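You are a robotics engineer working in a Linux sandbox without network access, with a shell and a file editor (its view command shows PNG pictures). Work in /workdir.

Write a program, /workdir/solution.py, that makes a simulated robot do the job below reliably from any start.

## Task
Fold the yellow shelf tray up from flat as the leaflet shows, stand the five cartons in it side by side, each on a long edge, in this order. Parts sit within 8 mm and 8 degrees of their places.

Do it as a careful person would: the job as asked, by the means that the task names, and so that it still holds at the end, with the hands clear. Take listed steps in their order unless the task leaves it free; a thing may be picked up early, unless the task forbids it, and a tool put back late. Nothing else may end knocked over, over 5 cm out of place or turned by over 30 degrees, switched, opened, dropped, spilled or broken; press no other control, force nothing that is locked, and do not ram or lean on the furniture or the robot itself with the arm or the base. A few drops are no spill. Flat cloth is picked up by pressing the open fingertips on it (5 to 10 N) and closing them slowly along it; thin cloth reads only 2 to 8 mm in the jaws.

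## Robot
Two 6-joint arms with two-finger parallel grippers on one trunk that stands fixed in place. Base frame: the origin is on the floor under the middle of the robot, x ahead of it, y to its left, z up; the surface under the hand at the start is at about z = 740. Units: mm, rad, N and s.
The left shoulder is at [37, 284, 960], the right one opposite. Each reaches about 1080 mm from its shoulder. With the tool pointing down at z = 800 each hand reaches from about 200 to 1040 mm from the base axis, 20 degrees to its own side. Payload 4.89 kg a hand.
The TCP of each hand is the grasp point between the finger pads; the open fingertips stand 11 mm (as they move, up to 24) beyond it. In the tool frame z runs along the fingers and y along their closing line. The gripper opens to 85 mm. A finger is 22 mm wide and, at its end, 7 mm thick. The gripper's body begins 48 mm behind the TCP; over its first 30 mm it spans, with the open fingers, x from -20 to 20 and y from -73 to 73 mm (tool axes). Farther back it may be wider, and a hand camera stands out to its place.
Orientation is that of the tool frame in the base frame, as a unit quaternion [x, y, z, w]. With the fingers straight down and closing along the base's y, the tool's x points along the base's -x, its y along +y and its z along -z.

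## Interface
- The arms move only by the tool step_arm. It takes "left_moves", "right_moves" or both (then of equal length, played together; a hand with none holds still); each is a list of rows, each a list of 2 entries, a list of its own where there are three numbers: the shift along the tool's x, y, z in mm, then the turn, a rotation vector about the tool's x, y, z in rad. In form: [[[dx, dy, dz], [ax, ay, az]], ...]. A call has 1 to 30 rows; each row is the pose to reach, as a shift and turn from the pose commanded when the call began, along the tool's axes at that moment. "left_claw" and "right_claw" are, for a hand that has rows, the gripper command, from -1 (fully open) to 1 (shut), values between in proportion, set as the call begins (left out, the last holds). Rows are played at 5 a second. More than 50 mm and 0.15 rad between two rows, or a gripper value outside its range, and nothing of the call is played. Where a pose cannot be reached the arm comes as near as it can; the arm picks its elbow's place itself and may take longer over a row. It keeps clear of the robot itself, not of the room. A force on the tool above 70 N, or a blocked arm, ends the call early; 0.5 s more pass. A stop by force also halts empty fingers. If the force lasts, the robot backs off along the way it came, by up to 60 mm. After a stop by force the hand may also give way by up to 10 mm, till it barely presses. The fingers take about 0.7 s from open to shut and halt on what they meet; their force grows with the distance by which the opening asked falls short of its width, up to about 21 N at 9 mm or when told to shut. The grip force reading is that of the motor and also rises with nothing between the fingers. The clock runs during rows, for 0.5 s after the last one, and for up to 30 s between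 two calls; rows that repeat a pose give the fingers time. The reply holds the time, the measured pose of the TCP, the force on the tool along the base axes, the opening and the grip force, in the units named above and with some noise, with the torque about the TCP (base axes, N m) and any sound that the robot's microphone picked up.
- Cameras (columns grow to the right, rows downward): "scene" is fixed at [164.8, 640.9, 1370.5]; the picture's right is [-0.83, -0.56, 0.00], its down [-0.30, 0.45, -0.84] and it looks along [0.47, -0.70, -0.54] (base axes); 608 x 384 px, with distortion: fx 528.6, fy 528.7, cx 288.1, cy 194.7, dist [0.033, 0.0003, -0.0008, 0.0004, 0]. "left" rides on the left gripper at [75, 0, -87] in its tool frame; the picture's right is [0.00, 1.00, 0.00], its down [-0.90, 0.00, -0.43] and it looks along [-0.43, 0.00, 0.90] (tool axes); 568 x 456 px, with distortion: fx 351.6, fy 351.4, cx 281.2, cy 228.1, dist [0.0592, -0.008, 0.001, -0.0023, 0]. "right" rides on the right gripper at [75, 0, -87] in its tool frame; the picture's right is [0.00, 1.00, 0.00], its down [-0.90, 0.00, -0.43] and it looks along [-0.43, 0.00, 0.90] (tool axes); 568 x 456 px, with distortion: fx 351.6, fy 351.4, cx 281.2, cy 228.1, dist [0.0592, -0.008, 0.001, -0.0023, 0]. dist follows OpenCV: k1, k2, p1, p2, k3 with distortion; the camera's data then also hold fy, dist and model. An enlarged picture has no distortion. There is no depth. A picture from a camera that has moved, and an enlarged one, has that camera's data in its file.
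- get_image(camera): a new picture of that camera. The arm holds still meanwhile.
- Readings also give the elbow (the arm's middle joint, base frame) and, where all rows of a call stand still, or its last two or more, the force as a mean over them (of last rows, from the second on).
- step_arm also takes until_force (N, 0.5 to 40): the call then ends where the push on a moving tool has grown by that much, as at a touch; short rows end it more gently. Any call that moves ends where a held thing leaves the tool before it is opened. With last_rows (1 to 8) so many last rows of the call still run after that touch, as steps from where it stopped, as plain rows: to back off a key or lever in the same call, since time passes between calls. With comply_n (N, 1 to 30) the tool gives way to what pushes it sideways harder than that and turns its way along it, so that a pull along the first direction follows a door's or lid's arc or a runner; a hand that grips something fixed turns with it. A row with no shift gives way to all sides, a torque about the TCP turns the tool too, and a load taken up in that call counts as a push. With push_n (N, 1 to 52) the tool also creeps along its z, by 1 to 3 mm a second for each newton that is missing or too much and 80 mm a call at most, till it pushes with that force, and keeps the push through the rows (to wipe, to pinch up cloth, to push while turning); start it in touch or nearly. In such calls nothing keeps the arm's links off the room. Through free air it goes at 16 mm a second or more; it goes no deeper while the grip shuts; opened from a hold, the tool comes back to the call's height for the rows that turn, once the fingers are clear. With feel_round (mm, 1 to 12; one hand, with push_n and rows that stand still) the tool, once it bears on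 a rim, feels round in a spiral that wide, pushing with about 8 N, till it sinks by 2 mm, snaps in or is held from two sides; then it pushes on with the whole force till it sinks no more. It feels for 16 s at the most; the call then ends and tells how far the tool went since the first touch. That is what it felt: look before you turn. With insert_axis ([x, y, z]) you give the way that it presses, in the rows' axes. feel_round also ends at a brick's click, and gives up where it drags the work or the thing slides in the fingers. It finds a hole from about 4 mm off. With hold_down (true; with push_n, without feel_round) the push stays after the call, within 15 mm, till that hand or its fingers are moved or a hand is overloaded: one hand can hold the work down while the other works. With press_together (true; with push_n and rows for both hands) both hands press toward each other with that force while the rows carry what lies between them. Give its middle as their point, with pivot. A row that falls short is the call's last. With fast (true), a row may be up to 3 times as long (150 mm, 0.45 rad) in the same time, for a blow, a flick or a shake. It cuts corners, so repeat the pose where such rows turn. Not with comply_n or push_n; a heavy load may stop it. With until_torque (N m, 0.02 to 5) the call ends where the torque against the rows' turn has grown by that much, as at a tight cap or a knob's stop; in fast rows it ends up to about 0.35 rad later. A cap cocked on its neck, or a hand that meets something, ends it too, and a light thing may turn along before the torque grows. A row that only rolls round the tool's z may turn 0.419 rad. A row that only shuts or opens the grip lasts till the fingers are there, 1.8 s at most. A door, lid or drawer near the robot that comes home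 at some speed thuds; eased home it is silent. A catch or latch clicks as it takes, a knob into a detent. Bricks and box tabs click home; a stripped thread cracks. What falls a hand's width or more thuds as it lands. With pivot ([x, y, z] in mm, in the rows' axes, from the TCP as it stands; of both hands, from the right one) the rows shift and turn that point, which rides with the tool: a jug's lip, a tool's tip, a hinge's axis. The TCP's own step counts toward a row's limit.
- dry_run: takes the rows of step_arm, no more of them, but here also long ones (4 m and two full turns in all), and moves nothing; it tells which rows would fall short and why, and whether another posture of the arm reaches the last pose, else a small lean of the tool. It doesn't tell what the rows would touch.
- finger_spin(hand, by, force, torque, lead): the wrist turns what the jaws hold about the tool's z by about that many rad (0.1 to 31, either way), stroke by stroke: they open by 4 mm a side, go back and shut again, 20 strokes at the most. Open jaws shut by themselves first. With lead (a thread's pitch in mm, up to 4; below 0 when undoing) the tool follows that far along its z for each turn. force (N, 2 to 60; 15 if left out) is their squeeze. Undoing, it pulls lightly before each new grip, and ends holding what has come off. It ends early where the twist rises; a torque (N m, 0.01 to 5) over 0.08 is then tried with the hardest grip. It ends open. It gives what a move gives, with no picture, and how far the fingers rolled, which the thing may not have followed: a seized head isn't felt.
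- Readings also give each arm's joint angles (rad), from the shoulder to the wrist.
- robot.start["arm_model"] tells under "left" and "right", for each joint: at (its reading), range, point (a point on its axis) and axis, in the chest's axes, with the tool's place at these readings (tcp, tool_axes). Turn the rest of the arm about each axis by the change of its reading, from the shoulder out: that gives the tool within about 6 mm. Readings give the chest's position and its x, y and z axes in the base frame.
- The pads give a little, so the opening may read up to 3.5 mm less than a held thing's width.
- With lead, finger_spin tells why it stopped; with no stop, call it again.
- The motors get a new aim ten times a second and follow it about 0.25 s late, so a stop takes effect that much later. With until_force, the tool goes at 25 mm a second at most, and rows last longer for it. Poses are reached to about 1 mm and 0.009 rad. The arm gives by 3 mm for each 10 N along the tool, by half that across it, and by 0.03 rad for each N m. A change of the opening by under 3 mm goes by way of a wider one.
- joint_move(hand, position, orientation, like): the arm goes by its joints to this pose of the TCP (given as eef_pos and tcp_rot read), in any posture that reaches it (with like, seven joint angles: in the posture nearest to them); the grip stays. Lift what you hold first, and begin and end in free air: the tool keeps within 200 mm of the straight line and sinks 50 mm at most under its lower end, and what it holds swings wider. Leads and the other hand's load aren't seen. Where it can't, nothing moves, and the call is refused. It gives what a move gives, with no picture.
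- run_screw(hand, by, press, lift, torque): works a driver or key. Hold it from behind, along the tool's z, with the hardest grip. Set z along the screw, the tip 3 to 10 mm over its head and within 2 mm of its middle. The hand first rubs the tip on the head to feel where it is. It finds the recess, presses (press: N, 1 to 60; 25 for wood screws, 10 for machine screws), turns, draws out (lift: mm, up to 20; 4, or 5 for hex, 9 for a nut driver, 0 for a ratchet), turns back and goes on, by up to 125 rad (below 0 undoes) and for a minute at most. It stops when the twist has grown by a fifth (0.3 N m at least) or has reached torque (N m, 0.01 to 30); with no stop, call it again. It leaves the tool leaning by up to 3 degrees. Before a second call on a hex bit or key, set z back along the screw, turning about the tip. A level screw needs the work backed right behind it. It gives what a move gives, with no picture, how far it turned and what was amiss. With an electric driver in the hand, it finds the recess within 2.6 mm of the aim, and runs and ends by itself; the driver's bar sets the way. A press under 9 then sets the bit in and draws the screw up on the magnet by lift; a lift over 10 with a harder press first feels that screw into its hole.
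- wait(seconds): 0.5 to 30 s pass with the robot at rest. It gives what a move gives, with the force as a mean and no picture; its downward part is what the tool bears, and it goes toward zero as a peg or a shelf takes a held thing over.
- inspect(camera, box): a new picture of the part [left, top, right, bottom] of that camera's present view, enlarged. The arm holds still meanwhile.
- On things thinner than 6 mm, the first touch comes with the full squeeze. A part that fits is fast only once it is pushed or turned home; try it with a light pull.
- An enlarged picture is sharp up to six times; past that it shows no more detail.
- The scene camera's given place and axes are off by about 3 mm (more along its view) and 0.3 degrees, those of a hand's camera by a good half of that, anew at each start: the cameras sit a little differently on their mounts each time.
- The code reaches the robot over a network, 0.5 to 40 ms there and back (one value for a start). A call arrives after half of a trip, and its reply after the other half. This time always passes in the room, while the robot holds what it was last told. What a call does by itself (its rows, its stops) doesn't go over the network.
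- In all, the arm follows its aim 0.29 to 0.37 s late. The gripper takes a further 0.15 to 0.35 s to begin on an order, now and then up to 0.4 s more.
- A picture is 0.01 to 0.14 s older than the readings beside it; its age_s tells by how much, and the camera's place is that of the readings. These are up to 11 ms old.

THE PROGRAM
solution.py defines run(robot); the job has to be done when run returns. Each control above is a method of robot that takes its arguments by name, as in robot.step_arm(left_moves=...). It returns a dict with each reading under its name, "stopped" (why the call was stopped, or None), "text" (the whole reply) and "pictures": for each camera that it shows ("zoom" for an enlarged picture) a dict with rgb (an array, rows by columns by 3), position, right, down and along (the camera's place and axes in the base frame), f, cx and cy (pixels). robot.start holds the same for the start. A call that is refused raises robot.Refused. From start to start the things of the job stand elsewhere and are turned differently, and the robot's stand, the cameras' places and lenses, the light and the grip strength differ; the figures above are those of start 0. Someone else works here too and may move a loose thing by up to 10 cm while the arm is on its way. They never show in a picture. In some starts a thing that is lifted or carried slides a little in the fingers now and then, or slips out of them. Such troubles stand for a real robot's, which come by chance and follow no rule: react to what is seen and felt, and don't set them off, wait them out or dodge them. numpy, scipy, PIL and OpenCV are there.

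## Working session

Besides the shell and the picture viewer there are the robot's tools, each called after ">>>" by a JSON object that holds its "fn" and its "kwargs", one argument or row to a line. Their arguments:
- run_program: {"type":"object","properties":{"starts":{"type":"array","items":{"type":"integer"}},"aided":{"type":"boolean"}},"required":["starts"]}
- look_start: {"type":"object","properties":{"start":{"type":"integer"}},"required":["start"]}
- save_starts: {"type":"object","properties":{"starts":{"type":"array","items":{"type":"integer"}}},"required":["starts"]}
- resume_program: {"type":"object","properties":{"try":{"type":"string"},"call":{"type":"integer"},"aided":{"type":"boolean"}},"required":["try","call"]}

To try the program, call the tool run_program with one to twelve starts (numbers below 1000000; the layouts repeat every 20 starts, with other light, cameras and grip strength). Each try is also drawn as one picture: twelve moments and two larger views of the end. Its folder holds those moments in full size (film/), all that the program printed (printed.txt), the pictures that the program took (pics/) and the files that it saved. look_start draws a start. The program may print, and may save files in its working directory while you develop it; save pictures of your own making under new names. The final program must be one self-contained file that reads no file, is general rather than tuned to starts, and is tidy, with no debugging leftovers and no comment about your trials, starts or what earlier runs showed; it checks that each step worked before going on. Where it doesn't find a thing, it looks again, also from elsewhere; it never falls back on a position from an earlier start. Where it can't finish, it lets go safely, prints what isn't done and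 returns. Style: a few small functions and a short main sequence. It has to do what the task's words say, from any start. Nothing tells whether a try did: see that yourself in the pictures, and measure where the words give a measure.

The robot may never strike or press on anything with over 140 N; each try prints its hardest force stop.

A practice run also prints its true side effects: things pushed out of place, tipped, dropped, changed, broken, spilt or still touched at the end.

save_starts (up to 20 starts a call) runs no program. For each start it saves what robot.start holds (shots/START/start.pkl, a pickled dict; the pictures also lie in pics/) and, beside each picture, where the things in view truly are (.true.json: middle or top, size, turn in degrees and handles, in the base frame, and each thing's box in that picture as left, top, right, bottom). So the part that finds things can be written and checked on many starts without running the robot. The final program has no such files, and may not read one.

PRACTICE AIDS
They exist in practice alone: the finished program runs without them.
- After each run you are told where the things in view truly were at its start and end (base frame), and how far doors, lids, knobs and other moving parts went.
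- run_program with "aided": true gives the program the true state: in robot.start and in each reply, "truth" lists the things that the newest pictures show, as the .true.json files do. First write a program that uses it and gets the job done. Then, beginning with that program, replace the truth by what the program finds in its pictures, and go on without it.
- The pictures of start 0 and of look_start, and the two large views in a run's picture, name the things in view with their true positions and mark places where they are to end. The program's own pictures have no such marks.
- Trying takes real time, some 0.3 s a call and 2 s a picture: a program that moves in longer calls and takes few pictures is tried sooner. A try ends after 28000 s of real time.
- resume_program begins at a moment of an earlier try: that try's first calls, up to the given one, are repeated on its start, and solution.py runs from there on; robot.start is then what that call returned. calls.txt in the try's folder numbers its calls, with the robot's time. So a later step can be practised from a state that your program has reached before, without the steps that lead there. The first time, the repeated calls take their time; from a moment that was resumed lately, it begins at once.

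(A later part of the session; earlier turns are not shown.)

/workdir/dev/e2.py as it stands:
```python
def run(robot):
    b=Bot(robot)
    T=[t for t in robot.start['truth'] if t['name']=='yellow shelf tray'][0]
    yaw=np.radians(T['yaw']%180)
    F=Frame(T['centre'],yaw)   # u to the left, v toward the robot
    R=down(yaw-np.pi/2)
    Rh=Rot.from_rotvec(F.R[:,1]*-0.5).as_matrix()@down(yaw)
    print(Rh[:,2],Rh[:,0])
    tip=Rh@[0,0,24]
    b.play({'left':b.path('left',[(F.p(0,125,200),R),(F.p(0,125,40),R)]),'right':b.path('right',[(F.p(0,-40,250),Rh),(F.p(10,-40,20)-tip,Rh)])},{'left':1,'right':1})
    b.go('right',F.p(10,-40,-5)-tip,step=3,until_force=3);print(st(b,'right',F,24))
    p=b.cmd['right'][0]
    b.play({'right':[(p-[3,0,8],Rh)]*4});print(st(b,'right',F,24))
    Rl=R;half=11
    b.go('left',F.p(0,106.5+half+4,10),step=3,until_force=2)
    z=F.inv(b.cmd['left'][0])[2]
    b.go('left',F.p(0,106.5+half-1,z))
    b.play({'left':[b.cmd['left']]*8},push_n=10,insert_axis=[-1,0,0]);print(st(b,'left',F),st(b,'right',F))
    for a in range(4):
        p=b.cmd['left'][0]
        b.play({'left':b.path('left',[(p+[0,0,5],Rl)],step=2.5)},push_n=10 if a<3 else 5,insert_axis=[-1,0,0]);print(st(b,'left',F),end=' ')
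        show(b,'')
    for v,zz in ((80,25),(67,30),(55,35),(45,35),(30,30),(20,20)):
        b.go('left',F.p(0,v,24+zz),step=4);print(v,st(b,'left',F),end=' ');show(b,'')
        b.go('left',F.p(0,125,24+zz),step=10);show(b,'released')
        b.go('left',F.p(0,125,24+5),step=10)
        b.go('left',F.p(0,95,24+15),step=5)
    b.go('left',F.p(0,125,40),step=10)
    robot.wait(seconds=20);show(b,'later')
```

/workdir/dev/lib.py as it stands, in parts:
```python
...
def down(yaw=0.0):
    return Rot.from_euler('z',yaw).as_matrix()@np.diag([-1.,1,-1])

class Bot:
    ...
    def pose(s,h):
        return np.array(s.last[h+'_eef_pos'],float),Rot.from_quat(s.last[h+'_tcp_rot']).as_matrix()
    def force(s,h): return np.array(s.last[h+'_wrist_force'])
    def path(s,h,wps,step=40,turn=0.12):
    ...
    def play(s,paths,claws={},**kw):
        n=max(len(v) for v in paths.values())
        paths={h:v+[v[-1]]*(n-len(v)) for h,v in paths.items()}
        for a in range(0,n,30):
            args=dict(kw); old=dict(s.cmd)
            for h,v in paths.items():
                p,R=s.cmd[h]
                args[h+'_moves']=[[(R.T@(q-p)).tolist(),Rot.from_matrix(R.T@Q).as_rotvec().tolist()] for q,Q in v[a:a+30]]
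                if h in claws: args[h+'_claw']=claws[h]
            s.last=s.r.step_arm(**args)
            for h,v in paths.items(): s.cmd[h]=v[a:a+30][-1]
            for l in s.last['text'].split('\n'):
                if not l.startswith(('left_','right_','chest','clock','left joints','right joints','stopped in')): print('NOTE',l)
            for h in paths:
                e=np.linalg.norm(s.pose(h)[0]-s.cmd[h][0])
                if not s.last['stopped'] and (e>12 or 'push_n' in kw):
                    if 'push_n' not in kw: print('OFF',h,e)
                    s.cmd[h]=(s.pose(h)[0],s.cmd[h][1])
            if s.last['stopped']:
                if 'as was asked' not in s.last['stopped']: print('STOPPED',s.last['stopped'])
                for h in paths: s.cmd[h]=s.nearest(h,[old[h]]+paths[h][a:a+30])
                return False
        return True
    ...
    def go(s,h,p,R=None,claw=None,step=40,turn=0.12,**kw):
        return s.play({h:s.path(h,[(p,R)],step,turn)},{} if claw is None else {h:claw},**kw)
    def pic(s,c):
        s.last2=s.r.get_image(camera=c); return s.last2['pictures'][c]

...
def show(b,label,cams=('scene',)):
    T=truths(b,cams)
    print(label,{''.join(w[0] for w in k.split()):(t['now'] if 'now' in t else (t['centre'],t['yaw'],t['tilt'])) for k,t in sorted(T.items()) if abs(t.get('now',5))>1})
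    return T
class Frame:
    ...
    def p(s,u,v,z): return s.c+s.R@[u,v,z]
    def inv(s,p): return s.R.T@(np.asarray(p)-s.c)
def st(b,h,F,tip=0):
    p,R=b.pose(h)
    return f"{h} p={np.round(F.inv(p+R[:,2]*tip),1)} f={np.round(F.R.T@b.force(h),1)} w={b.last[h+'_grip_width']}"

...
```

>>> {"fn": "run_program", "kwargs": {
  "starts": [7],
  "aided": true
}}

```text
start 7: the program ran to its end; ended at 94 s after 53 calls; force stops 0; side effects: st tray is still touched; picture: runs/009_start7/film.png
truly, at the start (base frame, mm): yellow shelf tray middle [706.0, -24.0, 741.0], turned -91.0 degrees; sealed battery carton middle [794.0, 347.0, 800.0], turned -8.0 degrees; sealed battery carton middle [786.0, 292.0, 800.0], turned -8.0 degrees; sealed battery carton middle [779.0, 236.0, 800.0], turned -8.0 degrees; sealed battery carton middle [663.0, -314.0, 800.0], turned -35.0 degrees; sealed battery carton middle [631.0, -360.0, 800.0], turned -35.0 degrees; carton comb middle [647.0, -337.0, 755.0], turned -125.0 degrees; yellow shelf tray right inner wall middle [701.0, -214.0, 741.0], turned to -0.0 degrees (shut 90.0, open 0.0); yellow shelf tray right wall top middle [702.0, -186.0, 741.0], turned to -0.0 degrees (shut 90.0, open 0.0); yellow shelf tray right outer wall middle [703.0, -158.0, 741.0], turned to 0.0 degrees (shut 90.0, open 0.0); yellow shelf tray right front ear middle [623.0, -151.0, 741.0], turned to 0.0 degrees (shut 90.0, open 0.0); yellow shelf tray right back ear middle [782.0, -155.0, 741.0], turned to 0.0 degrees (shut 90.0, open 0.0); yellow shelf tray left front ear middle [629.0, 107.0, 741.0], turned to -0.0 degrees (shut 90.0, open 0.0); yellow shelf tray left inner wall middle [710.0, 166.0, 741.0], turned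 to -0.0 degrees (shut 90.0, open 0.0); yellow shelf tray left wall top middle [709.0, 139.0, 741.0], turned to -0.0 degrees (shut 90.0, open 0.0); carton comb middle [786.0, 292.0, 755.0], turned -98.0 degrees
truly, at the end (base frame, mm): yellow shelf tray middle [719.0, -23.0, 741.0], turned -91.0 degrees; sealed battery carton middle [794.0, 347.0, 800.0], turned -8.0 degrees; sealed battery carton middle [786.0, 292.0, 800.0], turned -8.0 degrees; sealed battery carton middle [779.0, 236.0, 800.0], turned -8.0 degrees; sealed battery carton middle [663.0, -314.0, 800.0], turned -35.0 degrees; sealed battery carton middle [631.0, -360.0, 800.0], turned -35.0 degrees; yellow shelf tray back wall middle [800.0, -25.0, 741.0], turned to 0.0 degrees (shut 90.0, open 0.0); yellow shelf tray front wall middle [638.0, -22.0, 741.0], turned to 0.2 degrees (shut 90.0, open 0.0); yellow shelf tray right outer wall middle [716.0, -157.0, 741.0], turned to 0.0 degrees (shut 90.0, open 0.0); yellow shelf tray right back ear middle [796.0, -154.0, 741.0], turned to 0.0 degrees (shut 90.0, open 0.0); yellow shelf tray left outer wall middle [722.0, 111.0, 741.0], turned to 0.0 degrees (shut 90.0, open 0.0); yellow shelf tray left back ear middle [801.0, 104.0, 741.0], turned to 0.0 degrees (shut 90.0, open 0.0); yellow shelf tray right front ear middle [637.0, -151.0, 741.0], turned to 0.0 degrees (shut 90.0, open 0.0); yellow shelf tray left front ear middle [642.0, 108.0, 741.0], turned to 0.1 degrees (shut 90.0, open 0.0); yellow shelf tray right wall top middle [716.0, -186.0, 741.0], turned to -0.0 degrees (shut 90.0, open 0.0); yellow shelf tray left wall top middle [723.0, 139.0, 741.0], turned to -0.0 degrees (shut 90.0, open 0.0)
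truly, parts that move: yellow shelf tray right inner wall turns from 90 (shut) to 0 (open) degrees: -0 at the start, -0 to -0 on the way, -0 at the end; yellow shelf tray right wall top turns from 90 (shut) to 0 (open) degrees: -0 at the start, -0 to -0 on the way, -0 at the end; yellow shelf tray right outer wall turns from 90 (shut) to 0 (open) degrees: 0 at the start, 0 to 0 on the way, 0 at the end; yellow shelf tray right front ear turns from 90 (shut) to 0 (open) degrees: 0 at the start, 0 to 0 on the way, 0 at the end; yellow shelf tray right back ear turns from 90 (shut) to 0 (open) degrees: 0 at the start, 0 to 0 on the way, 0 at the end; yellow shelf tray left front ear turns from 90 (shut) to 0 (open) degrees: -0 at the start, -0 to 0.1 on the way, 0.1 at the end; yellow shelf tray left inner wall turns from 90 (shut) to 0 (open) degrees: -0 at the start, -0 to -0 on the way, -0 at the end; yellow shelf tray left wall top turns from 90 (shut) to 0 (open) degrees: -0 at the start, -0 to -0 on the way, -0 at the end
[ 0.00836713  0.47935252 -0.87758256] [-0.01531593 -0.8774489  -0.47942554]
right p=[ 10.  -39.7   7.1] f=[0.4 0.4 0.2] w=0.2
right p=[ 10.  -39.6   6.7] f=[ 1.1 -2.9 13.6] w=0.2
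left p=[ -1.4 107.1  24.3] f=[0.3 2.3 0.7] w=0.0 right p=[ -1.9 -39.2  28.1] f=[ 0.5 -0.4  0.9] w=0.2
left p=[ -0.4 102.5  28.4] f=[-0.4 -0.1  0. ] w=0.0  {'b': ([719.0, -23.0, 741.0], -91.0, 0)}
left p=[-1.2 96.6 33.7] f=[ 0.2  0.2 -0.3] w=0.0  {'b': ([719.0, -23.0, 741.0], -91.0, 0)}
left p=[-1.  91.  38.5] f=[0.2 0.1 0.7] w=0.0  {'b': ([719.0, -23.0, 741.0], -91.0, 0)}
left p=[-0.7 88.4 43.5] f=[ 0.9  0.2 -0.3] w=0.0  {'b': ([719.0, -23.0, 741.0], -91.0, 0)}
80 left p=[-0.7 79.4 49.4] f=[-0.4  0.6  0.9] w=0.0  {'b': ([719.0, -23.0, 741.0], -91.0, 0)}
released {'b': ([719.0, -23.0, 741.0], -91.0, 0)}
67 left p=[-0.1 66.5 54.5] f=[0.2 0.6 0. ] w=0.0  {'b': ([719.0, -23.0, 741.0], -91.0, 0)}
released {'b': ([719.0, -23.0, 741.0], -91.0, 0)}
55 left p=[-0.  53.4 59.1] f=[-1.   0.2  0.4] w=0.0  {'b': ([719.0, -23.0, 741.0], -91.0, 0)}
released {'b': ([719.0, -23.0, 741.0], -91.0, 0)}
45 left p=[-0.4 44.9 58.4] f=[-0.   0.3  0.7] w=0.0  {'b': ([719.0, -23.0, 741.0], -91.0, 0)}
released {'b': ([719.0, -23.0, 741.0], -91.0, 0)}
30 left p=[-1.2 32.3 53.8] f=[-0.1  7.  -0.1] w=0.0  {'b': ([719.0, -23.0, 741.0], -91.0, 0)}
released {'b': ([719.0, -23.0, 741.0], -91.0, 0)}
20 left p=[-2.4 26.4 43.8] f=[ 0.2 22.7  4.9] w=0.0  {'b': ([719.0, -23.0, 741.0], -91.0, 0)}
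released {'b': ([719.0, -23.0, 741.0], -91.0, 0)}
later {'b': ([719.0, -23.0, 741.0], -91.0, 0)}
```

```bash
cd /workdir; python3 - <<'E'
s=open('dev/e2.py').read()
s=s.replace("b.play({'right':[(p-[3,0,8],Rh)]*4})","b.play({'right':[(p,Rh)]*6},push_n=25,hold_down=True,insert_axis=(Rh.T@[0,0,-1]).tolist())")
s=s.replace(",(30,30),(20,20))",",(35,30))").replace("F.p(0,v,24+zz)","F.p(30,v,24+zz)")
open('dev/e2.py','w').write(s)
E
cat dev/lib.py dev/e2.py > solution.py
```

```text
(no output)
```

>>> {"fn": "run_program", "kwargs": {
  "starts": [7],
  "aided": true
}}

```text
start 7: the program ran to its end; ended at 89 s after 47 calls; force stops 0; side effects: st tray is still touched; picture: runs/010_start7/film.png
truly, at the start (base frame, mm): yellow shelf tray middle [706.0, -24.0, 741.0], turned -91.0 degrees; sealed battery carton middle [794.0, 347.0, 800.0], turned -8.0 degrees; sealed battery carton middle [786.0, 292.0, 800.0], turned -8.0 degrees; sealed battery carton middle [779.0, 236.0, 800.0], turned -8.0 degrees; sealed battery carton middle [663.0, -314.0, 800.0], turned -35.0 degrees; sealed battery carton middle [631.0, -360.0, 800.0], turned -35.0 degrees; carton comb middle [647.0, -337.0, 755.0], turned -125.0 degrees; yellow shelf tray right inner wall middle [701.0, -214.0, 741.0], turned to -0.0 degrees (shut 90.0, open 0.0); yellow shelf tray right wall top middle [702.0, -186.0, 741.0], turned to -0.0 degrees (shut 90.0, open 0.0); yellow shelf tray right outer wall middle [703.0, -158.0, 741.0], turned to 0.0 degrees (shut 90.0, open 0.0); yellow shelf tray right front ear middle [623.0, -151.0, 741.0], turned to 0.0 degrees (shut 90.0, open 0.0); yellow shelf tray right back ear middle [782.0, -155.0, 741.0], turned to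 0.0 degrees (shut 90.0, open 0.0); yellow shelf tray left front ear middle [629.0, 107.0, 741.0], turned to -0.0 degrees (shut 90.0, open 0.0); yellow shelf tray left inner wall middle [710.0, 166.0, 741.0], turned to -0.0 degrees (shut 90.0, open 0.0); yellow shelf tray left wall top middle [709.0, 139.0, 741.0], turned to -0.0 degrees (shut 90.0, open 0.0); carton comb middle [786.0, 292.0, 755.0], turned -98.0 degrees
truly, at the end (base frame, mm): yellow shelf tray middle [707.0, -24.0, 741.0], turned -91.0 degrees; sealed battery carton middle [794.0, 347.0, 800.0], turned -8.0 degrees; sealed battery carton middle [786.0, 292.0, 800.0], turned -8.0 degrees; sealed battery carton middle [779.0, 236.0, 800.0], turned -8.0 degrees; sealed battery carton middle [663.0, -314.0, 800.0], turned -35.0 degrees; sealed battery carton middle [631.0, -360.0, 800.0], turned -35.0 degrees; yellow shelf tray back wall middle [788.0, -26.0, 741.0], turned to 0.1 degrees (shut 90.0, open 0.0); yellow shelf tray front wall middle [626.0, -22.0, 741.0], turned to -0.0 degrees (shut 90.0, open 0.0); yellow shelf tray right back ear middle [783.0, -155.0, 741.0], turned to 0.0 degrees (shut 90.0, open 0.0); yellow shelf tray left back ear middle [789.0, 104.0, 741.0], turned to 0.0 degrees (shut 90.0, open 0.0); yellow shelf tray right outer wall middle [704.0, -158.0, 741.0], turned to 0.0 degrees (shut 90.0, open 0.0); yellow shelf tray left front ear middle [630.0, 107.0, 741.0], turned to 0.0 degrees (shut 90.0, open 0.0); yellow shelf tray right front ear middle [625.0, -152.0, 741.0], turned to 0.0 degrees (shut 90.0, open 0.0); yellow shelf tray left outer wall middle [710.0, 110.0, 741.0], turned to 0.0 degrees (shut 90.0, open 0.0); yellow shelf tray right wall top middle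 [703.0, -186.0, 741.0], turned to -0.0 degrees (shut 90.0, open 0.0); yellow shelf tray left wall top middle [710.0, 138.0, 741.0], turned to -0.0 degrees (shut 90.0, open 0.0)
truly, parts that move: yellow shelf tray right inner wall turns from 90 (shut) to 0 (open) degrees: -0 at the start, -0 to -0 on the way, -0 at the end; yellow shelf tray right wall top turns from 90 (shut) to 0 (open) degrees: -0 at the start, -0 to -0 on the way, -0 at the end; yellow shelf tray right outer wall turns from 90 (shut) to 0 (open) degrees: 0 at the start, 0 to 0 on the way, 0 at the end; yellow shelf tray right front ear turns from 90 (shut) to 0 (open) degrees: 0 at the start, 0 to 0.1 on the way, 0 at the end; yellow shelf tray right back ear turns from 90 (shut) to 0 (open) degrees: 0 at the start, 0 to 0 on the way, 0 at the end; yellow shelf tray left front ear turns from 90 (shut) to 0 (open) degrees: -0 at the start, -0 to 0.1 on the way, 0 at the end; yellow shelf tray left inner wall turns from 90 (shut) to 0 (open) degrees: -0 at the start, -0 to -0 on the way, -0 at the end; yellow shelf tray left wall top turns from 90 (shut) to 0 (open) degrees: -0 at the start, -0 to -0 on the way, -0 at the end
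[ 0.00836713  0.47935252 -0.87758256] [-0.01531593 -0.8774489  -0.47942554]
right p=[ 10.1 -39.5   7.1] f=[0.3 0.6 0.3] w=0.2
right p=[ 10.2 -39.2   6.5] f=[-0.4  7.  26.8] w=0.2
left p=[ -1.1 117.8  24.1] f=[2.  9.9 4.2] w=0.0 right p=[ -1.6 -39.4  27.4] f=[ 1.   2.9 24.1] w=0.2
left p=[ -0.8 117.5  27. ] f=[-0.2  8.2 -0.3] w=0.0  {'b': ([706.0, -24.0, 741.0], -91.0, 0), 'fw': 3.2}
left p=[ -1.  116.7  32.3] f=[ 1.2  7.  -1.2] w=0.0  {'b': ([706.0, -24.0, 741.0], -91.0, 0), 'fw': 9.3}
left p=[ -0.8 115.9  36.9] f=[-1.4  9.2 -1.5] w=0.0  {'b': ([706.0, -24.0, 741.0], -91.0, 0), 'fw': 14.2}
left p=[ -1.1 113.8  43.8] f=[ 0.  -0.7 -0.3] w=0.0  {'b': ([706.0, -24.0, 741.0], -91.0, 0)}
80 left p=[30.4 81.  48.3] f=[ 0.5  0.1 -1. ] w=0.0  {'b': ([706.0, -24.0, 741.0], -91.0, 0)}
released {'b': ([706.0, -24.0, 741.0], -91.0, 0)}
67 left p=[30.1 66.8 53.8] f=[ 0.2 -0.3 -0.7] w=0.0  {'b': ([706.0, -24.0, 741.0], -91.0, 0)}
released {'b': ([706.0, -24.0, 741.0], -91.0, 0)}
55 left p=[29.6 54.7 58.7] f=[-0.6 -0.4 -0.7] w=0.0  {'b': ([706.0, -24.0, 741.0], -91.0, 0)}
released {'b': ([706.0, -24.0, 741.0], -91.0, 0)}
45 left p=[29.9 45.4 58.9] f=[-0.2 -0.9  0.1] w=0.0  {'b': ([706.0, -24.0, 741.0], -91.0, 0)}
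released {'b': ([707.0, -24.0, 741.0], -91.0, 0)}
35 left p=[30.4 34.7 53.9] f=[ 0.  -1.3 -0.2] w=0.0  {'b': ([707.0, -24.0, 741.0], -91.0, 0)}
released {'b': ([707.0, -24.0, 741.0], -91.0, 0)}
later {'b': ([707.0, -24.0, 741.0], -91.0, 0)}
```

```bash
cd /workdir; python3 - <<'E'
s=open('dev/e2.py').read()
a=s.index("    for a in range(4):");c=s.index("    for v,zz")
s=s[:a]+"""    def arc(a): return np.array([51.5*(1-np.cos(np.radians(a))),0,51.5*np.sin(np.radians(a))])
    for a0,a1 in ((0,20),(20,35),(35,50)):
        p=b.cmd['left'][0]
        b.play({'left':[(p+arc(a)-arc(a0),Rl) for a in np.linspace(a0,a1,6)[1:]]},push_n=12,insert_axis=[-1,0,0]);print(st(b,'left',F),end=' ')
        show(b,'')
"""+s[c:]
s=s.replace("((80,25),","((85,33),")
open('dev/e2.py','w').write(s)
E
cat dev/lib.py dev/e2.py > solution.py
```

```text
(no output)
```

>>> {"fn": "run_program", "kwargs": {
  "starts": [7],
  "aided": true
}}

```text
start 7: the program ran to its end; ended at 88 s after 45 calls; force stops 0; side effects: st tray is still touched; picture: runs/011_start7/film.png
truly, at the start (base frame, mm): yellow shelf tray middle [706.0, -24.0, 741.0], turned -91.0 degrees; sealed battery carton middle [794.0, 347.0, 800.0], turned -8.0 degrees; sealed battery carton middle [786.0, 292.0, 800.0], turned -8.0 degrees; sealed battery carton middle [779.0, 236.0, 800.0], turned -8.0 degrees; sealed battery carton middle [663.0, -314.0, 800.0], turned -35.0 degrees; sealed battery carton middle [631.0, -360.0, 800.0], turned -35.0 degrees; carton comb middle [647.0, -337.0, 755.0], turned -125.0 degrees; yellow shelf tray right inner wall middle [701.0, -214.0, 741.0], turned to -0.0 degrees (shut 90.0, open 0.0); yellow shelf tray right wall top middle [702.0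, -186.0, 741.0], turned to -0.0 degrees (shut 90.0, open 0.0); yellow shelf tray right outer wall middle [703.0, -158.0, 741.0], turned to 0.0 degrees (shut 90.0, open 0.0); yellow shelf tray right front ear middle [623.0, -151.0, 741.0], turned to 0.0 degrees (shut 90.0, open 0.0); yellow shelf tray right back ear middle [782.0, -155.0, 741.0], turned to 0.0 degrees (shut 90.0, open 0.0); yellow shelf tray left front ear middle [629.0, 107.0, 741.0], turned to -0.0 degrees (shut 90.0, open 0.0); yellow shelf tray left inner wall middle [710.0, 166.0, 741.0], turned to -0.0 degrees (shut 90.0, open 0.0); yellow shelf tray left wall top middle [709.0, 139.0, 741.0], turned to -0.0 degrees (shut 90.0, open 0.0); carton comb middle [786.0, 292.0, 755.0], turned -98.0 degrees
truly, at the end (base frame, mm): yellow shelf tray middle [712.0, -24.0, 741.0], turned -91.0 degrees; sealed battery carton middle [794.0, 347.0, 800.0], turned -8.0 degrees; sealed battery carton middle [786.0, 292.0, 800.0], turned -8.0 degrees; sealed battery carton middle [779.0, 236.0, 800.0], turned -8.0 degrees; sealed battery carton middle [663.0, -314.0, 800.0], turned -35.0 degrees; sealed battery carton middle [631.0, -360.0, 800.0], turned -35.0 degrees; yellow shelf tray back wall middle [794.0, -25.0, 741.0], turned to 0.5 degrees (shut 90.0, open 0.0); yellow shelf tray front wall middle [648.0, -23.0, 765.0], turned to 67.6 degrees (shut 90.0, open 0.0); yellow shelf tray right back ear middle [790.0, -155.0, 741.0], turned to 0.6 degrees (shut 90.0, open 0.0); yellow shelf tray right outer wall middle [710.0, -158.0, 741.0], turned to 0.3 degrees (shut 90.0, open 0.0); yellow shelf tray left back ear middle [794.0, 104.0, 741.0], turned to 0.5 degrees (shut 90.0, open 0.0); yellow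 shelf tray left outer wall middle [715.0, 110.0, 741.0], turned to 0.2 degrees (shut 90.0, open 0.0); yellow shelf tray left front ear middle [650.0, 106.0, 764.0], turned to -0.1 degrees (shut 90.0, open 0.0); yellow shelf tray right front ear middle [646.0, -152.0, 764.0], turned to -0.2 degrees (shut 90.0, open 0.0); yellow shelf tray right wall top middle [710.0, -186.0, 741.0], turned to -0.0 degrees (shut 90.0, open 0.0); yellow shelf tray left wall top middle [715.0, 138.0, 741.0], turned to -0.1 degrees (shut 90.0, open 0.0)
truly, parts that move: yellow shelf tray right inner wall turns from 90 (shut) to 0 (open) degrees: -0 at the start, -0 to -0 on the way, -0 at the end; yellow shelf tray right wall top turns from 90 (shut) to 0 (open) degrees: -0 at the start, -0 to -0 on the way, -0 at the end; yellow shelf tray right outer wall turns from 90 (shut) to 0 (open) degrees: 0 at the start, 0 to 0.9 on the way, 0.3 at the end; yellow shelf tray right front ear turns from 90 (shut) to 0 (open) degrees: 0 at the start, -0.2 to 0.1 on the way, -0.2 at the end; yellow shelf tray right back ear turns from 90 (shut) to 0 (open) degrees: 0 at the start, 0 to 0.7 on the way, 0.6 at the end; yellow shelf tray left front ear turns from 90 (shut) to 0 (open) degrees: -0 at the start, -0.1 to 0.1 on the way, -0.1 at the end; yellow shelf tray left inner wall turns from 90 (shut) to 0 (open) degrees: -0 at the start, -0 to -0 on the way, -0 at the end; yellow shelf tray left wall top turns from 90 (shut) to 0 (open) degrees: -0 at the start, -0.1 to -0 on the way, -0.1 at the end
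[ 0.00836713  0.47935252 -0.87758256] [-0.01531593 -0.8774489  -0.47942554]
right p=[ 10.1 -39.5   7.1] f=[0.3 0.6 0.3] w=0.2
right p=[ 10.2 -39.2   6.5] f=[-0.4  7.  26.8] w=0.2
left p=[ -1.1 117.8  24.1] f=[2.  9.9 4.2] w=0.0 right p=[ -1.6 -39.4  27.4] f=[ 1.   2.9 24.1] w=0.2
left p=[ -0.7 114.9  39.9] f=[-2.  11.2  0.2] w=0.0  {'b': ([706.0, -24.0, 741.0], -91.0, 0), 'fw': 17.8}
left p=[ -0.8 109.1  52.6] f=[-0.3  6.7  0.9] w=0.0  {'b': ([706.0, -24.0, 741.0], -91.0, 0), 'fw': 33.3}
left p=[ -0.8 100.2  63.5] f=[0.5 4.4 2.2] w=0.0  {'b': ([706.0, -24.0, 741.0], -91.0, 0), 'fw': 47.6}
85 left p=[30.2 82.7 56.7] f=[-0.7 -0.7 -0.5] w=0.0  {'b': ([706.0, -24.0, 741.0], -91.0, 0), 'fw': 19.6}
released {'b': ([706.0, -24.0, 741.0], -91.0, 0), 'fw': 19.6}
67 left p=[30.3 65.6 53.5] f=[-0.8  3.1 -0.1] w=0.0  {'b': ([713.0, -25.0, 741.0], -91.0, 0), 'fw': 84.3}
released {'b': ([713.0, -25.0, 741.0], -91.0, 0), 'fw': 40.6}
55 left p=[29.2 53.8 58.3] f=[-0.6  3.6  1. ] w=0.0  {'b': ([713.0, -24.0, 741.0], -91.0, 0), 'fw': 101.1}
released {'b': ([713.0, -24.0, 741.0], -91.0, 0), 'fw': 49.4}
45 left p=[29.9 43.9 58. ] f=[-1.9  3.1  0.1] w=0.0  {'b': ([713.0, -24.0, 741.0], -91.0, 0), 'fw': 116.3}
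released {'b': ([713.0, -24.0, 741.0], -91.0, 0), 'fw': 57.9}
35 left p=[30.3 33.  53.5] f=[-1.8  1.8  0.3] w=0.0  {'b': ([713.0, -24.0, 741.0], -91.0, 0), 'fw': 134.1}
released {'b': ([713.0, -24.0, 741.0], -91.0, 0), 'fw': 67.6}
later {'b': ([712.0, -24.0, 741.0], -91.0, 0), 'fw': 67.6}
```

```bash
cd /workdir; cat >> dev/lib.py <<'E'

OTHER={'left':'right','right':'left'}
def tipz(w): return np.sqrt(57.5**2-(w/2-5.7)**2)-33.2
def claw(w): return 1-w/42.5
def frame_of(T):
    t=T['base'] if isinstance(T,dict) else [t for t in T if t['name']=='yellow shelf tray'][0]
    return Frame(t['centre'],np.radians(t['yaw']%180))
def tool(F,psi):
    # psi=0: camera toward +v
    return F.R@down(psi-np.pi/2)
def spin_path(b,h,p,R,step=45):
    p0,R0=b.cmd[h]
    y=lambda M: np.arctan2(-M[0,1],M[1,1])
    a,c=y(R0),y(R)
    if abs(a-c)>2.5: return b.path(h,[((p0+p)/2,down((a+c)/2)),(p,R)],step,.14)
    return b.path(h,[(p,R)],step,.14)
def travel(b,goals,claws={},top=740+190):
    up={h:b.path(h,[(np.r_[b.cmd[h][0][:2],max(top,b.cmd[h][0][2])],None)]) for h in goals if b.cmd[h][0][2]<top-1}
    if up: b.play(up)
    b.play({h:spin_path(b,h,np.r_[p[:2],max(top,p[2])],R) for h,(p,R) in goals.items()},claws)
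    b.play({h:b.path(h,[(p,R)]) for h,(p,R) in goals.items()})
def press(b,h,n):
    p,R=b.cmd[h]
    b.go(h,p-[0,0,14],step=2.5,until_force=3)
    b.play({h:[b.cmd[h]]*5},push_n=n,hold_down=True)
def drag(b,F,G,h='left'):
    travel(b,{h:(F.p(0,0,tipz(85)+8),tool(F,0))},{h:-1})
    b.go(h,F.p(0,0,0),step=2.5,until_force=3)
    z=F.inv(b.cmd[h][0])[2]
    b.play({h:[b.cmd[h]]*4},push_n=8)
    b.play({h:b.path(h,[(G.p(0,0,F.inv(b.cmd[h][0])[2]),tool(G,0))],step=8,turn=.05)},push_n=8); print('drag',st(b,h,G))
    b.go(h,G.p(0,0,60))
def long_wall(b,F,s,h):
    e=1 if h=='left' else -1; o=OTHER[h]; R=tool(F,0)
    travel(b,{o:(F.p(-e*56,-s*28,tipz(85)+8),R),h:(F.p(e*62,s*122,24+8),R)},{o:-1,h:1})
    press(b,o,35)
    b.go(h,F.p(e*62,s*122,18),step=2.5,until_force=2)
    z=F.inv(b.cmd[h][0])[2]
    b.go(h,F.p(e*62,s*116.5,z))
    ax=[-s,0,0]
    b.play({h:[b.cmd[h]]*6},push_n=9,insert_axis=ax);print(st(b,h,F),st(b,o,F))
    arc=lambda a: F.R@np.array([0,s*51.5*np.cos(np.radians(a)),51.5*np.sin(np.radians(a))])
    p=b.cmd[h][0]
    b.play({h:[(p+arc(a)-arc(0),R) for a in np.linspace(0,32,9)[1:]]},push_n=9,insert_axis=ax);print(st(b,h,F));show(b,'')
    pts=[(104,35),(95,40),(80,42),(66,40),(52,38),(42,33),(34,25),(30,17)]
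    b.play({h:b.path(h,[(F.p(e*62,s*v,24+z),R) for v,z in pts],step=6)});print(st(b,h,F));show(b,'')
    for z in (10,7,5,3.5):
        b.play({h:[(F.p(e*62,s*24,24+z),R)]*3});print(z,st(b,h,F),end=' ');show(b,'')
        if b.force(h)[2]>12: break
    b.play({h:b.path(h,[(F.p(e*62,s*v,24+z),R) for v,z in pts[::-1][:5]+[(90,45)]],step=10)})
    return show(b,'released')
E
cat > dev/e4.py <<'E'
def run(robot):
    b=Bot(robot)
    F=frame_of(robot.start['truth'])
    G=Frame(F.c+[-10,-22,0],np.radians(92))
    drag(b,F,G)
    F=frame_of(show(b,'dragged',('left','scene')))
    long_wall(b,F,1,'left')
    F=frame_of(show(b,'w1',('left','scene')))
    long_wall(b,F,-1,'left')
    travel(b,{'left':(F.p(200,100,250),down()),'right':(F.p(-200,100,250),down())})
    show(b,'end')
E
cat dev/lib.py dev/e4.py > solution.py
```

```text
(no output)
```

>>> {"fn": "run_program", "kwargs": {
  "starts": [7],
  "aided": true
}}

```text
start 7: the program ran to its end; ended at 79 s after 58 calls; force stops 2, the hardest at 95 N; side effects: none; picture: runs/012_start7/film.png
truly, at the start (base frame, mm): yellow shelf tray middle [706.0, -24.0, 741.0], turned -91.0 degrees; sealed battery carton middle [794.0, 347.0, 800.0], turned -8.0 degrees; sealed battery carton middle [786.0, 292.0, 800.0], turned -8.0 degrees; sealed battery carton middle [779.0, 236.0, 800.0], turned -8.0 degrees; sealed battery carton middle [663.0, -314.0, 800.0], turned -35.0 degrees; sealed battery carton middle [631.0, -360.0, 800.0], turned -35.0 degrees; carton comb middle [647.0, -337.0, 755.0], turned -125.0 degrees; yellow shelf tray right inner wall middle [701.0, -214.0, 741.0], turned to -0.0 degrees (shut 90.0, open 0.0); yellow shelf tray right wall top middle [702.0, -186.0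, 741.0], turned to -0.0 degrees (shut 90.0, open 0.0); yellow shelf tray right outer wall middle [703.0, -158.0, 741.0], turned to 0.0 degrees (shut 90.0, open 0.0); yellow shelf tray right front ear middle [623.0, -151.0, 741.0], turned to 0.0 degrees (shut 90.0, open 0.0); yellow shelf tray right back ear middle [782.0, -155.0, 741.0], turned to 0.0 degrees (shut 90.0, open 0.0); yellow shelf tray left front ear middle [629.0, 107.0, 741.0], turned to -0.0 degrees (shut 90.0, open 0.0); yellow shelf tray left inner wall middle [710.0, 166.0, 741.0], turned to -0.0 degrees (shut 90.0, open 0.0); yellow shelf tray left wall top middle [709.0, 139.0, 741.0], turned to -0.0 degrees (shut 90.0, open 0.0); carton comb middle [786.0, 292.0, 755.0], turned -98.0 degrees
truly, at the end (base frame, mm): yellow shelf tray middle [707.0, -23.0, 741.0], turned -91.0 degrees; sealed battery carton middle [794.0, 347.0, 800.0], turned -8.0 degrees; sealed battery carton middle [786.0, 292.0, 800.0], turned -8.0 degrees; sealed battery carton middle [779.0, 236.0, 800.0], turned -8.0 degrees; sealed battery carton middle [663.0, -314.0, 800.0], turned -35.0 degrees; sealed battery carton middle [631.0, -360.0, 800.0], turned -35.0 degrees; yellow shelf tray right front ear middle [624.0, -151.0, 743.0], turned to 0.0 degrees (shut 90.0, open 0.0); yellow shelf tray left front ear middle [631.0, 108.0, 743.0], turned to 0.0 degrees (shut 90.0, open 0.0); carton comb middle [647.0, -337.0, 755.0], turned -125.0 degrees; yellow shelf tray right inner wall middle [702.0, -214.0, 741.0], turned to -0.0 degrees (shut 90.0, open 0.0); yellow shelf tray right wall top middle [703.0, -186.0, 741.0], turned to -0.0 degrees (shut 90.0, open 0.0); yellow shelf tray left inner wall middle [711.0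, 167.0, 741.0], turned to -0.0 degrees (shut 90.0, open 0.0); yellow shelf tray left wall top middle [711.0, 139.0, 741.0], turned to -0.0 degrees (shut 90.0, open 0.0); yellow shelf tray right outer wall middle [703.0, -157.0, 741.0], turned to 0.1 degrees (shut 90.0, open 0.0); yellow shelf tray left outer wall middle [710.0, 110.0, 741.0], turned to 0.0 degrees (shut 90.0, open 0.0); yellow shelf tray right back ear middle [783.0, -155.0, 741.0], turned to 0.1 degrees (shut 90.0, open 0.0)
truly, parts that move: yellow shelf tray right inner wall turns from 90 (shut) to 0 (open) degrees: -0 at the start, -0 to -0 on the way, -0 at the end; yellow shelf tray right wall top turns from 90 (shut) to 0 (open) degrees: -0 at the start, -0 to -0 on the way, -0 at the end; yellow shelf tray right outer wall turns from 90 (shut) to 0 (open) degrees: 0 at the start, 0 to 0.1 on the way, 0.1 at the end; yellow shelf tray right front ear turns from 90 (shut) to 0 (open) degrees: 0 at the start, 0 to 0 on the way, 0 at the end; yellow shelf tray right back ear turns from 90 (shut) to 0 (open) degrees: 0 at the start, 0 to 0.1 on the way, 0.1 at the end; yellow shelf tray left front ear turns from 90 (shut) to 0 (open) degrees: -0 at the start, -0 to -0 on the way, 0 at the end; yellow shelf tray left inner wall turns from 90 (shut) to 0 (open) degrees: -0 at the start, -0 to -0 on the way, -0 at the end; yellow shelf tray left wall top turns from 90 (shut) to 0 (open) degrees: -0 at the start, -0 to -0 on the way, -0 at the end
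: ([707.0, -24.0, 741.0], -91.0, 0), 'fw': 5.6}
7 left p=[61.7 23.  30.1] f=[ 0.  -0.1 -0.2] w=0.0  {'b': ([707.0, -24.0, 741.0], -91.0, 0), 'fw': 5.6}
5 left p=[61.2 23.2 28.2] f=[ 0.6 -0.1 -0.9] w=0.0  {'b': ([707.0, -24.0, 741.0], -91.0, 0), 'fw': 5.6}
3.5 left p=[61.2 23.2 26.4] f=[ 0.2 -1.2 -0.1] w=0.0  {'b': ([707.0, -24.0, 741.0], -91.0, 0), 'fw': 5.6}
released {'b': ([707.0, -24.0, 741.0], -91.0, 0), 'fw': 5.6}
w1 {'b': ([707.0, -24.0, 741.0], -91.0, 0), 'fw': 5.6}
OFF right 16.468758301705662
NOTE stops so far: 1, the hardest at 95 N
STOPPED stopped in row 4 (left hand): the force on the tool passed its limit at 95 N (the readings are from after the stop) (hand on the other arm); the commanded pose is now the measured one
NOTE stops so far: 2, the hardest at 95 N
STOPPED stopped in row 4 (right hand): the force on the tool passed its limit at 88 N (the readings are from after the stop) (hand on the other arm); the commanded pose is now the measured one
NOTE stops so far: 2, the hardest at 95 N
NOTE stops so far: 2, the hardest at 95 N
NOTE stops so far: 2, the hardest at 95 N
NOTE stops so far: 2, the hardest at 95 N
NOTE stops so far: 2, the hardest at 95 N
left p=[  63.3 -100.9  102.7] f=[-0.4 -0.8 -0.3] w=0.0 right p=[-66.3  -5.9  69.1] f=[0.2 0.7 0. ] w=85.1
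NOTE stops so far: 2, the hardest at 95 N
left p=[ 63.7 -74.6 130. ] f=[0.1 0.  0. ] w=0.0
 {'b': ([707.0, -23.0, 741.0], -91.0, 0), 'fw': 5.6}
NOTE stops so far: 2, the hardest at 95 N
left p=[ 62.9 -34.1  45.8] f=[  1.7 -11.    5.7] w=0.0
 {'b': ([707.0, -23.0, 741.0], -91.0, 0), 'fw': 5.6}
NOTE stops so far: 2, the hardest at 95 N
10 left p=[ 63.2 -29.3  41.2] f=[  2.6 -19.    8.2] w=0.0  {'b': ([707.0, -23.0, 741.0], -91.0, 0), 'fw': 5.6}
NOTE stops so far: 2, the hardest at 95 N
7 left p=[ 63.4 -28.7  37.9] f=[  2.4 -17.9   9.5] w=0.0  {'b': ([707.0, -23.0, 741.0], -91.0, 0), 'fw': 5.6}
NOTE stops so far: 2, the hardest at 95 N
5 left p=[ 63.8 -29.3  35.5] f=[  2.6 -17.1   8.4] w=0.0  {'b': ([707.0, -23.0, 741.0], -91.0, 0), 'fw': 5.6}
NOTE stops so far: 2, the hardest at 95 N
3.5 left p=[ 63.7 -29.2  34.5] f=[  3.  -17.6   8.4] w=0.0  {'b': ([707.0, -23.0, 741.0], -91.0, 0), 'fw': 5.6}
NOTE stops so far: 2, the hardest at 95 N
released {'b': ([707.0, -23.0, 741.0], -91.0, 0), 'fw': 5.6}
NOTE stops so far: 2, the hardest at 95 N
OFF right 15.897484077677168
NOTE stops so far: 2, the hardest at 95 N
NOTE stops so far: 2, the hardest at 95 N
end {'b': ([707.0, -23.0, 741.0], -91.0, 0)}
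```

```bash
cd /workdir; head -14 runs/012_start7/printed.txt | cut -c1-220
```

```text
drag left p=[ 1.8 -1.4 12.3] f=[ 3.3 -2.3  6.1] w=85.9
dragged {'b': ([706.0, -24.0, 741.0], -91.0, 0)}
left p=[ 61.8 117.4  23.8] f=[0.3 9.6 3.7] w=0.0 right p=[-55.8 -28.7  11.8] f=[-2.   6.2 34.2] w=85.5
left p=[ 61.4 109.   50.9] f=[-0.1 -0.3  0.7] w=0.0
 {'b': ([706.0, -24.0, 741.0], -91.0, 0), 'fw': 5.6}
left p=[62.2 30.4 40.3] f=[0.3 0.  0. ] w=0.0
 {'b': ([707.0, -24.0, 741.0], -91.0, 0), 'fw': 5.6}
10 left p=[61.5 23.9 32.4] f=[ 0.2  0.7 -0.3] w=0.0  {'b': ([707.0, -24.0, 741.0], -91.0, 0), 'fw': 5.6}
7 left p=[61.7 23.  30.1] f=[ 0.  -0.1 -0.2] w=0.0  {'b': ([707.0, -24.0, 741.0], -91.0, 0), 'fw': 5.6}
5 left p=[61.2 23.2 28.2] f=[ 0.6 -0.1 -0.9] w=0.0  {'b': ([707.0, -24.0, 741.0], -91.0, 0), 'fw': 5.6}
3.5 left p=[61.2 23.2 26.4] f=[ 0.2 -1.2 -0.1] w=0.0  {'b': ([707.0, -24.0, 741.0], -91.0, 0), 'fw': 5.6}
released {'b': ([707.0, -24.0, 741.0], -91.0, 0), 'fw': 5.6}
w1 {'b': ([707.0, -24.0, 741.0], -91.0, 0), 'fw': 5.6}
OFF right 16.468758301705662
```

```bash
cd /workdir; sed -i "s/'right joints','stopped in')/'right joints','stopped in','stops so')/" dev/lib.py; cat > dev/e5.py <<'E'
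import pickle
def run(robot):
    b=Bot(robot)
    # right camera looks toward +y, level
    Rr=down(np.pi/2)@Rot.from_euler('y',-0.75).as_matrix()
    print(Rr@[-.43,0,.9])
    b.play({'right':b.path('right',[([560,-170,1000],Rr)]),'left':b.path('left',[([560,200,900],down())])},{'left':1,'right':-1})
    out=[]
    for R,c in ((down(),1),(down(-np.pi/2),1),(down(-np.pi/2),claw(35))):
        b.go('left',[560,200,900],R,claw=c)
        robot.wait(seconds=1)
        out.append((b.pic('right'),b.pose('left'),b.last['left_grip_width'],b.last['left_joint angles']))
        print(out[-1][2])
    for w in (70,50,30,20,10):
        b.play({'left':[b.cmd['left']]*3},{'left':claw(w)});print(w,b.last['left_grip_width'])
    pickle.dump(out,open('grip.pkl','wb'))
E
cat dev/lib.py dev/e5.py > solution.py
```

```text
(no output)
```

>>> {"fn": "run_program", "kwargs": {
  "starts": [7]
}}

```text
start 7: the program ran to its end; ended at 23 s after 15 calls; force stops 0; side effects: none; picture: runs/013_start7/film.png
truly, at the start (base frame, mm): yellow shelf tray middle [706.0, -24.0, 741.0], turned -91.0 degrees; sealed battery carton middle [794.0, 347.0, 800.0], turned -8.0 degrees; sealed battery carton middle [786.0, 292.0, 800.0], turned -8.0 degrees; sealed battery carton middle [779.0, 236.0, 800.0], turned -8.0 degrees; sealed battery carton middle [663.0, -314.0, 800.0], turned -35.0 degrees; sealed battery carton middle [631.0, -360.0, 800.0], turned -35.0 degrees; carton comb middle [647.0, -337.0, 755.0], turned -125.0 degrees; yellow shelf tray right inner wall middle [701.0, -214.0, 741.0], turned to -0.0 degrees (shut 90.0, open 0.0); yellow shelf tray right wall top middle [702.0, -186.0, 741.0], turned to -0.0 degrees (shut 90.0, open 0.0);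 yellow shelf tray right outer wall middle [703.0, -158.0, 741.0], turned to 0.0 degrees (shut 90.0, open 0.0); yellow shelf tray right front ear middle [623.0, -151.0, 741.0], turned to 0.0 degrees (shut 90.0, open 0.0); yellow shelf tray right back ear middle [782.0, -155.0, 741.0], turned to 0.0 degrees (shut 90.0, open 0.0); yellow shelf tray left front ear middle [629.0, 107.0, 741.0], turned to -0.0 degrees (shut 90.0, open 0.0); yellow shelf tray left inner wall middle [710.0, 166.0, 741.0], turned to -0.0 degrees (shut 90.0, open 0.0); yellow shelf tray left wall top middle [709.0, 139.0, 741.0], turned to -0.0 degrees (shut 90.0, open 0.0); carton comb middle [786.0, 292.0, 755.0], turned -98.0 degrees
truly, at the end (base frame, mm): yellow shelf tray middle [706.0, -24.0, 741.0], turned -91.0 degrees; sealed battery carton middle [794.0, 347.0, 800.0], turned -8.0 degrees; sealed battery carton middle [786.0, 292.0, 800.0], turned -8.0 degrees; sealed battery carton middle [779.0, 236.0, 800.0], turned -8.0 degrees; sealed battery carton middle [663.0, -314.0, 800.0], turned -35.0 degrees; sealed battery carton middle [631.0, -360.0, 800.0], turned -35.0 degrees; yellow shelf tray left front ear middle [629.0, 107.0, 741.0], turned to -0.0 degrees (shut 90.0, open 0.0); yellow shelf tray left inner wall middle [710.0, 166.0, 741.0], turned to -0.0 degrees (shut 90.0, open 0.0); yellow shelf tray left wall top middle [709.0, 139.0, 741.0], turned to -0.0 degrees (shut 90.0, open 0.0); yellow shelf tray left outer wall middle [709.0, 110.0, 741.0], turned to 0.0 degrees (shut 90.0, open 0.0); yellow shelf tray right front ear middle [623.0, -151.0, 741.0], turned to 0.0 degrees (shut 90.0, open 0.0); yellow shelf tray front wall middle [625.0, -22.0, 741.0],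 turned to -0.0 degrees (shut 90.0, open 0.0); carton comb middle [786.0, 292.0, 755.0], turned -98.0 degrees; yellow shelf tray left back ear middle [788.0, 104.0, 741.0], turned to 0.0 degrees (shut 90.0, open 0.0); yellow shelf tray right wall top middle [702.0, -186.0, 741.0], turned to -0.0 degrees (shut 90.0, open 0.0); yellow shelf tray right outer wall middle [703.0, -158.0, 741.0], turned to 0.0 degrees (shut 90.0, open 0.0)
truly, parts that move: yellow shelf tray right inner wall turns from 90 (shut) to 0 (open) degrees: -0 at the start, -0 to -0 on the way, -0 at the end; yellow shelf tray right wall top turns from 90 (shut) to 0 (open) degrees: -0 at the start, -0 to -0 on the way, -0 at the end; yellow shelf tray right outer wall turns from 90 (shut) to 0 (open) degrees: 0 at the start, 0 to 0 on the way, 0 at the end; yellow shelf tray right front ear turns from 90 (shut) to 0 (open) degrees: 0 at the start, 0 to 0 on the way, 0 at the end; yellow shelf tray right back ear turns from 90 (shut) to 0 (open) degrees: 0 at the start, 0 to 0 on the way, 0 at the end; yellow shelf tray left front ear turns from 90 (shut) to 0 (open) degrees: -0 at the start, -0 to -0 on the way, -0 at the end; yellow shelf tray left inner wall turns from 90 (shut) to 0 (open) degrees: -0 at the start, -0 to -0 on the way, -0 at the end; yellow shelf tray left wall top turns from 90 (shut) to 0 (open) degrees: -0 at the start, -0 to -0 on the way, -0 at the end
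[ 2.06079842e-16  9.28101098e-01 -3.65415315e-01]
0.2
0.2
34.9
70 69.9
50 50.0
30 30.0
20 19.8
10 10.2
```

```bash
cd /workdir; cat > dev/grip.py <<'E'
import pickle,numpy as np,cv2
out=pickle.load(open('runs/013_start7/grip.pkl','rb'))
ims=[]
for k,(j,(p,R),w,q) in enumerate(out):
    a,z=np.meshgrid(np.arange(-130,130,.5),np.arange(-230,40,.5))
    ax=R[:,0] if k==0 else R[:,1]
    P=p+a[...,None]*ax+z[...,None]*R[:,2]-j['position']
    d=P@j['along'];x=(P@j['right'])/d;y=(P@j['down'])/d;r=x*x+y*y;s=1+j['dist'][0]*r+j['dist'][1]*r*r
    o=cv2.remap(j['rgb'][:,:,::-1].copy(),(j['cx']+j['f']*x*s).astype('f4'),(j['cy']+j['fy']*y*s).astype('f4'),cv2.INTER_CUBIC)
    o=(255*(o/255)**.6).astype('u1')
    for t in range(-120,130,20): cv2.line(o,((t+130)*2,0),((t+130)*2,540),(0,0,255),1);cv2.putText(o,str(t),((t+130)*2,12),0,.35,(255,255,0))
    for t in range(-220,40,20): cv2.line(o,(0,(t+230)*2),(520,(t+230)*2),(0,0,255),1);cv2.putText(o,str(t),(0,(t+230)*2),0,.35,(255,255,0))
    ims.append(o)
cv2.imwrite('dev/o.png',np.hstack(ims))
E
python3 dev/grip.py
```

```text
(no output)
```

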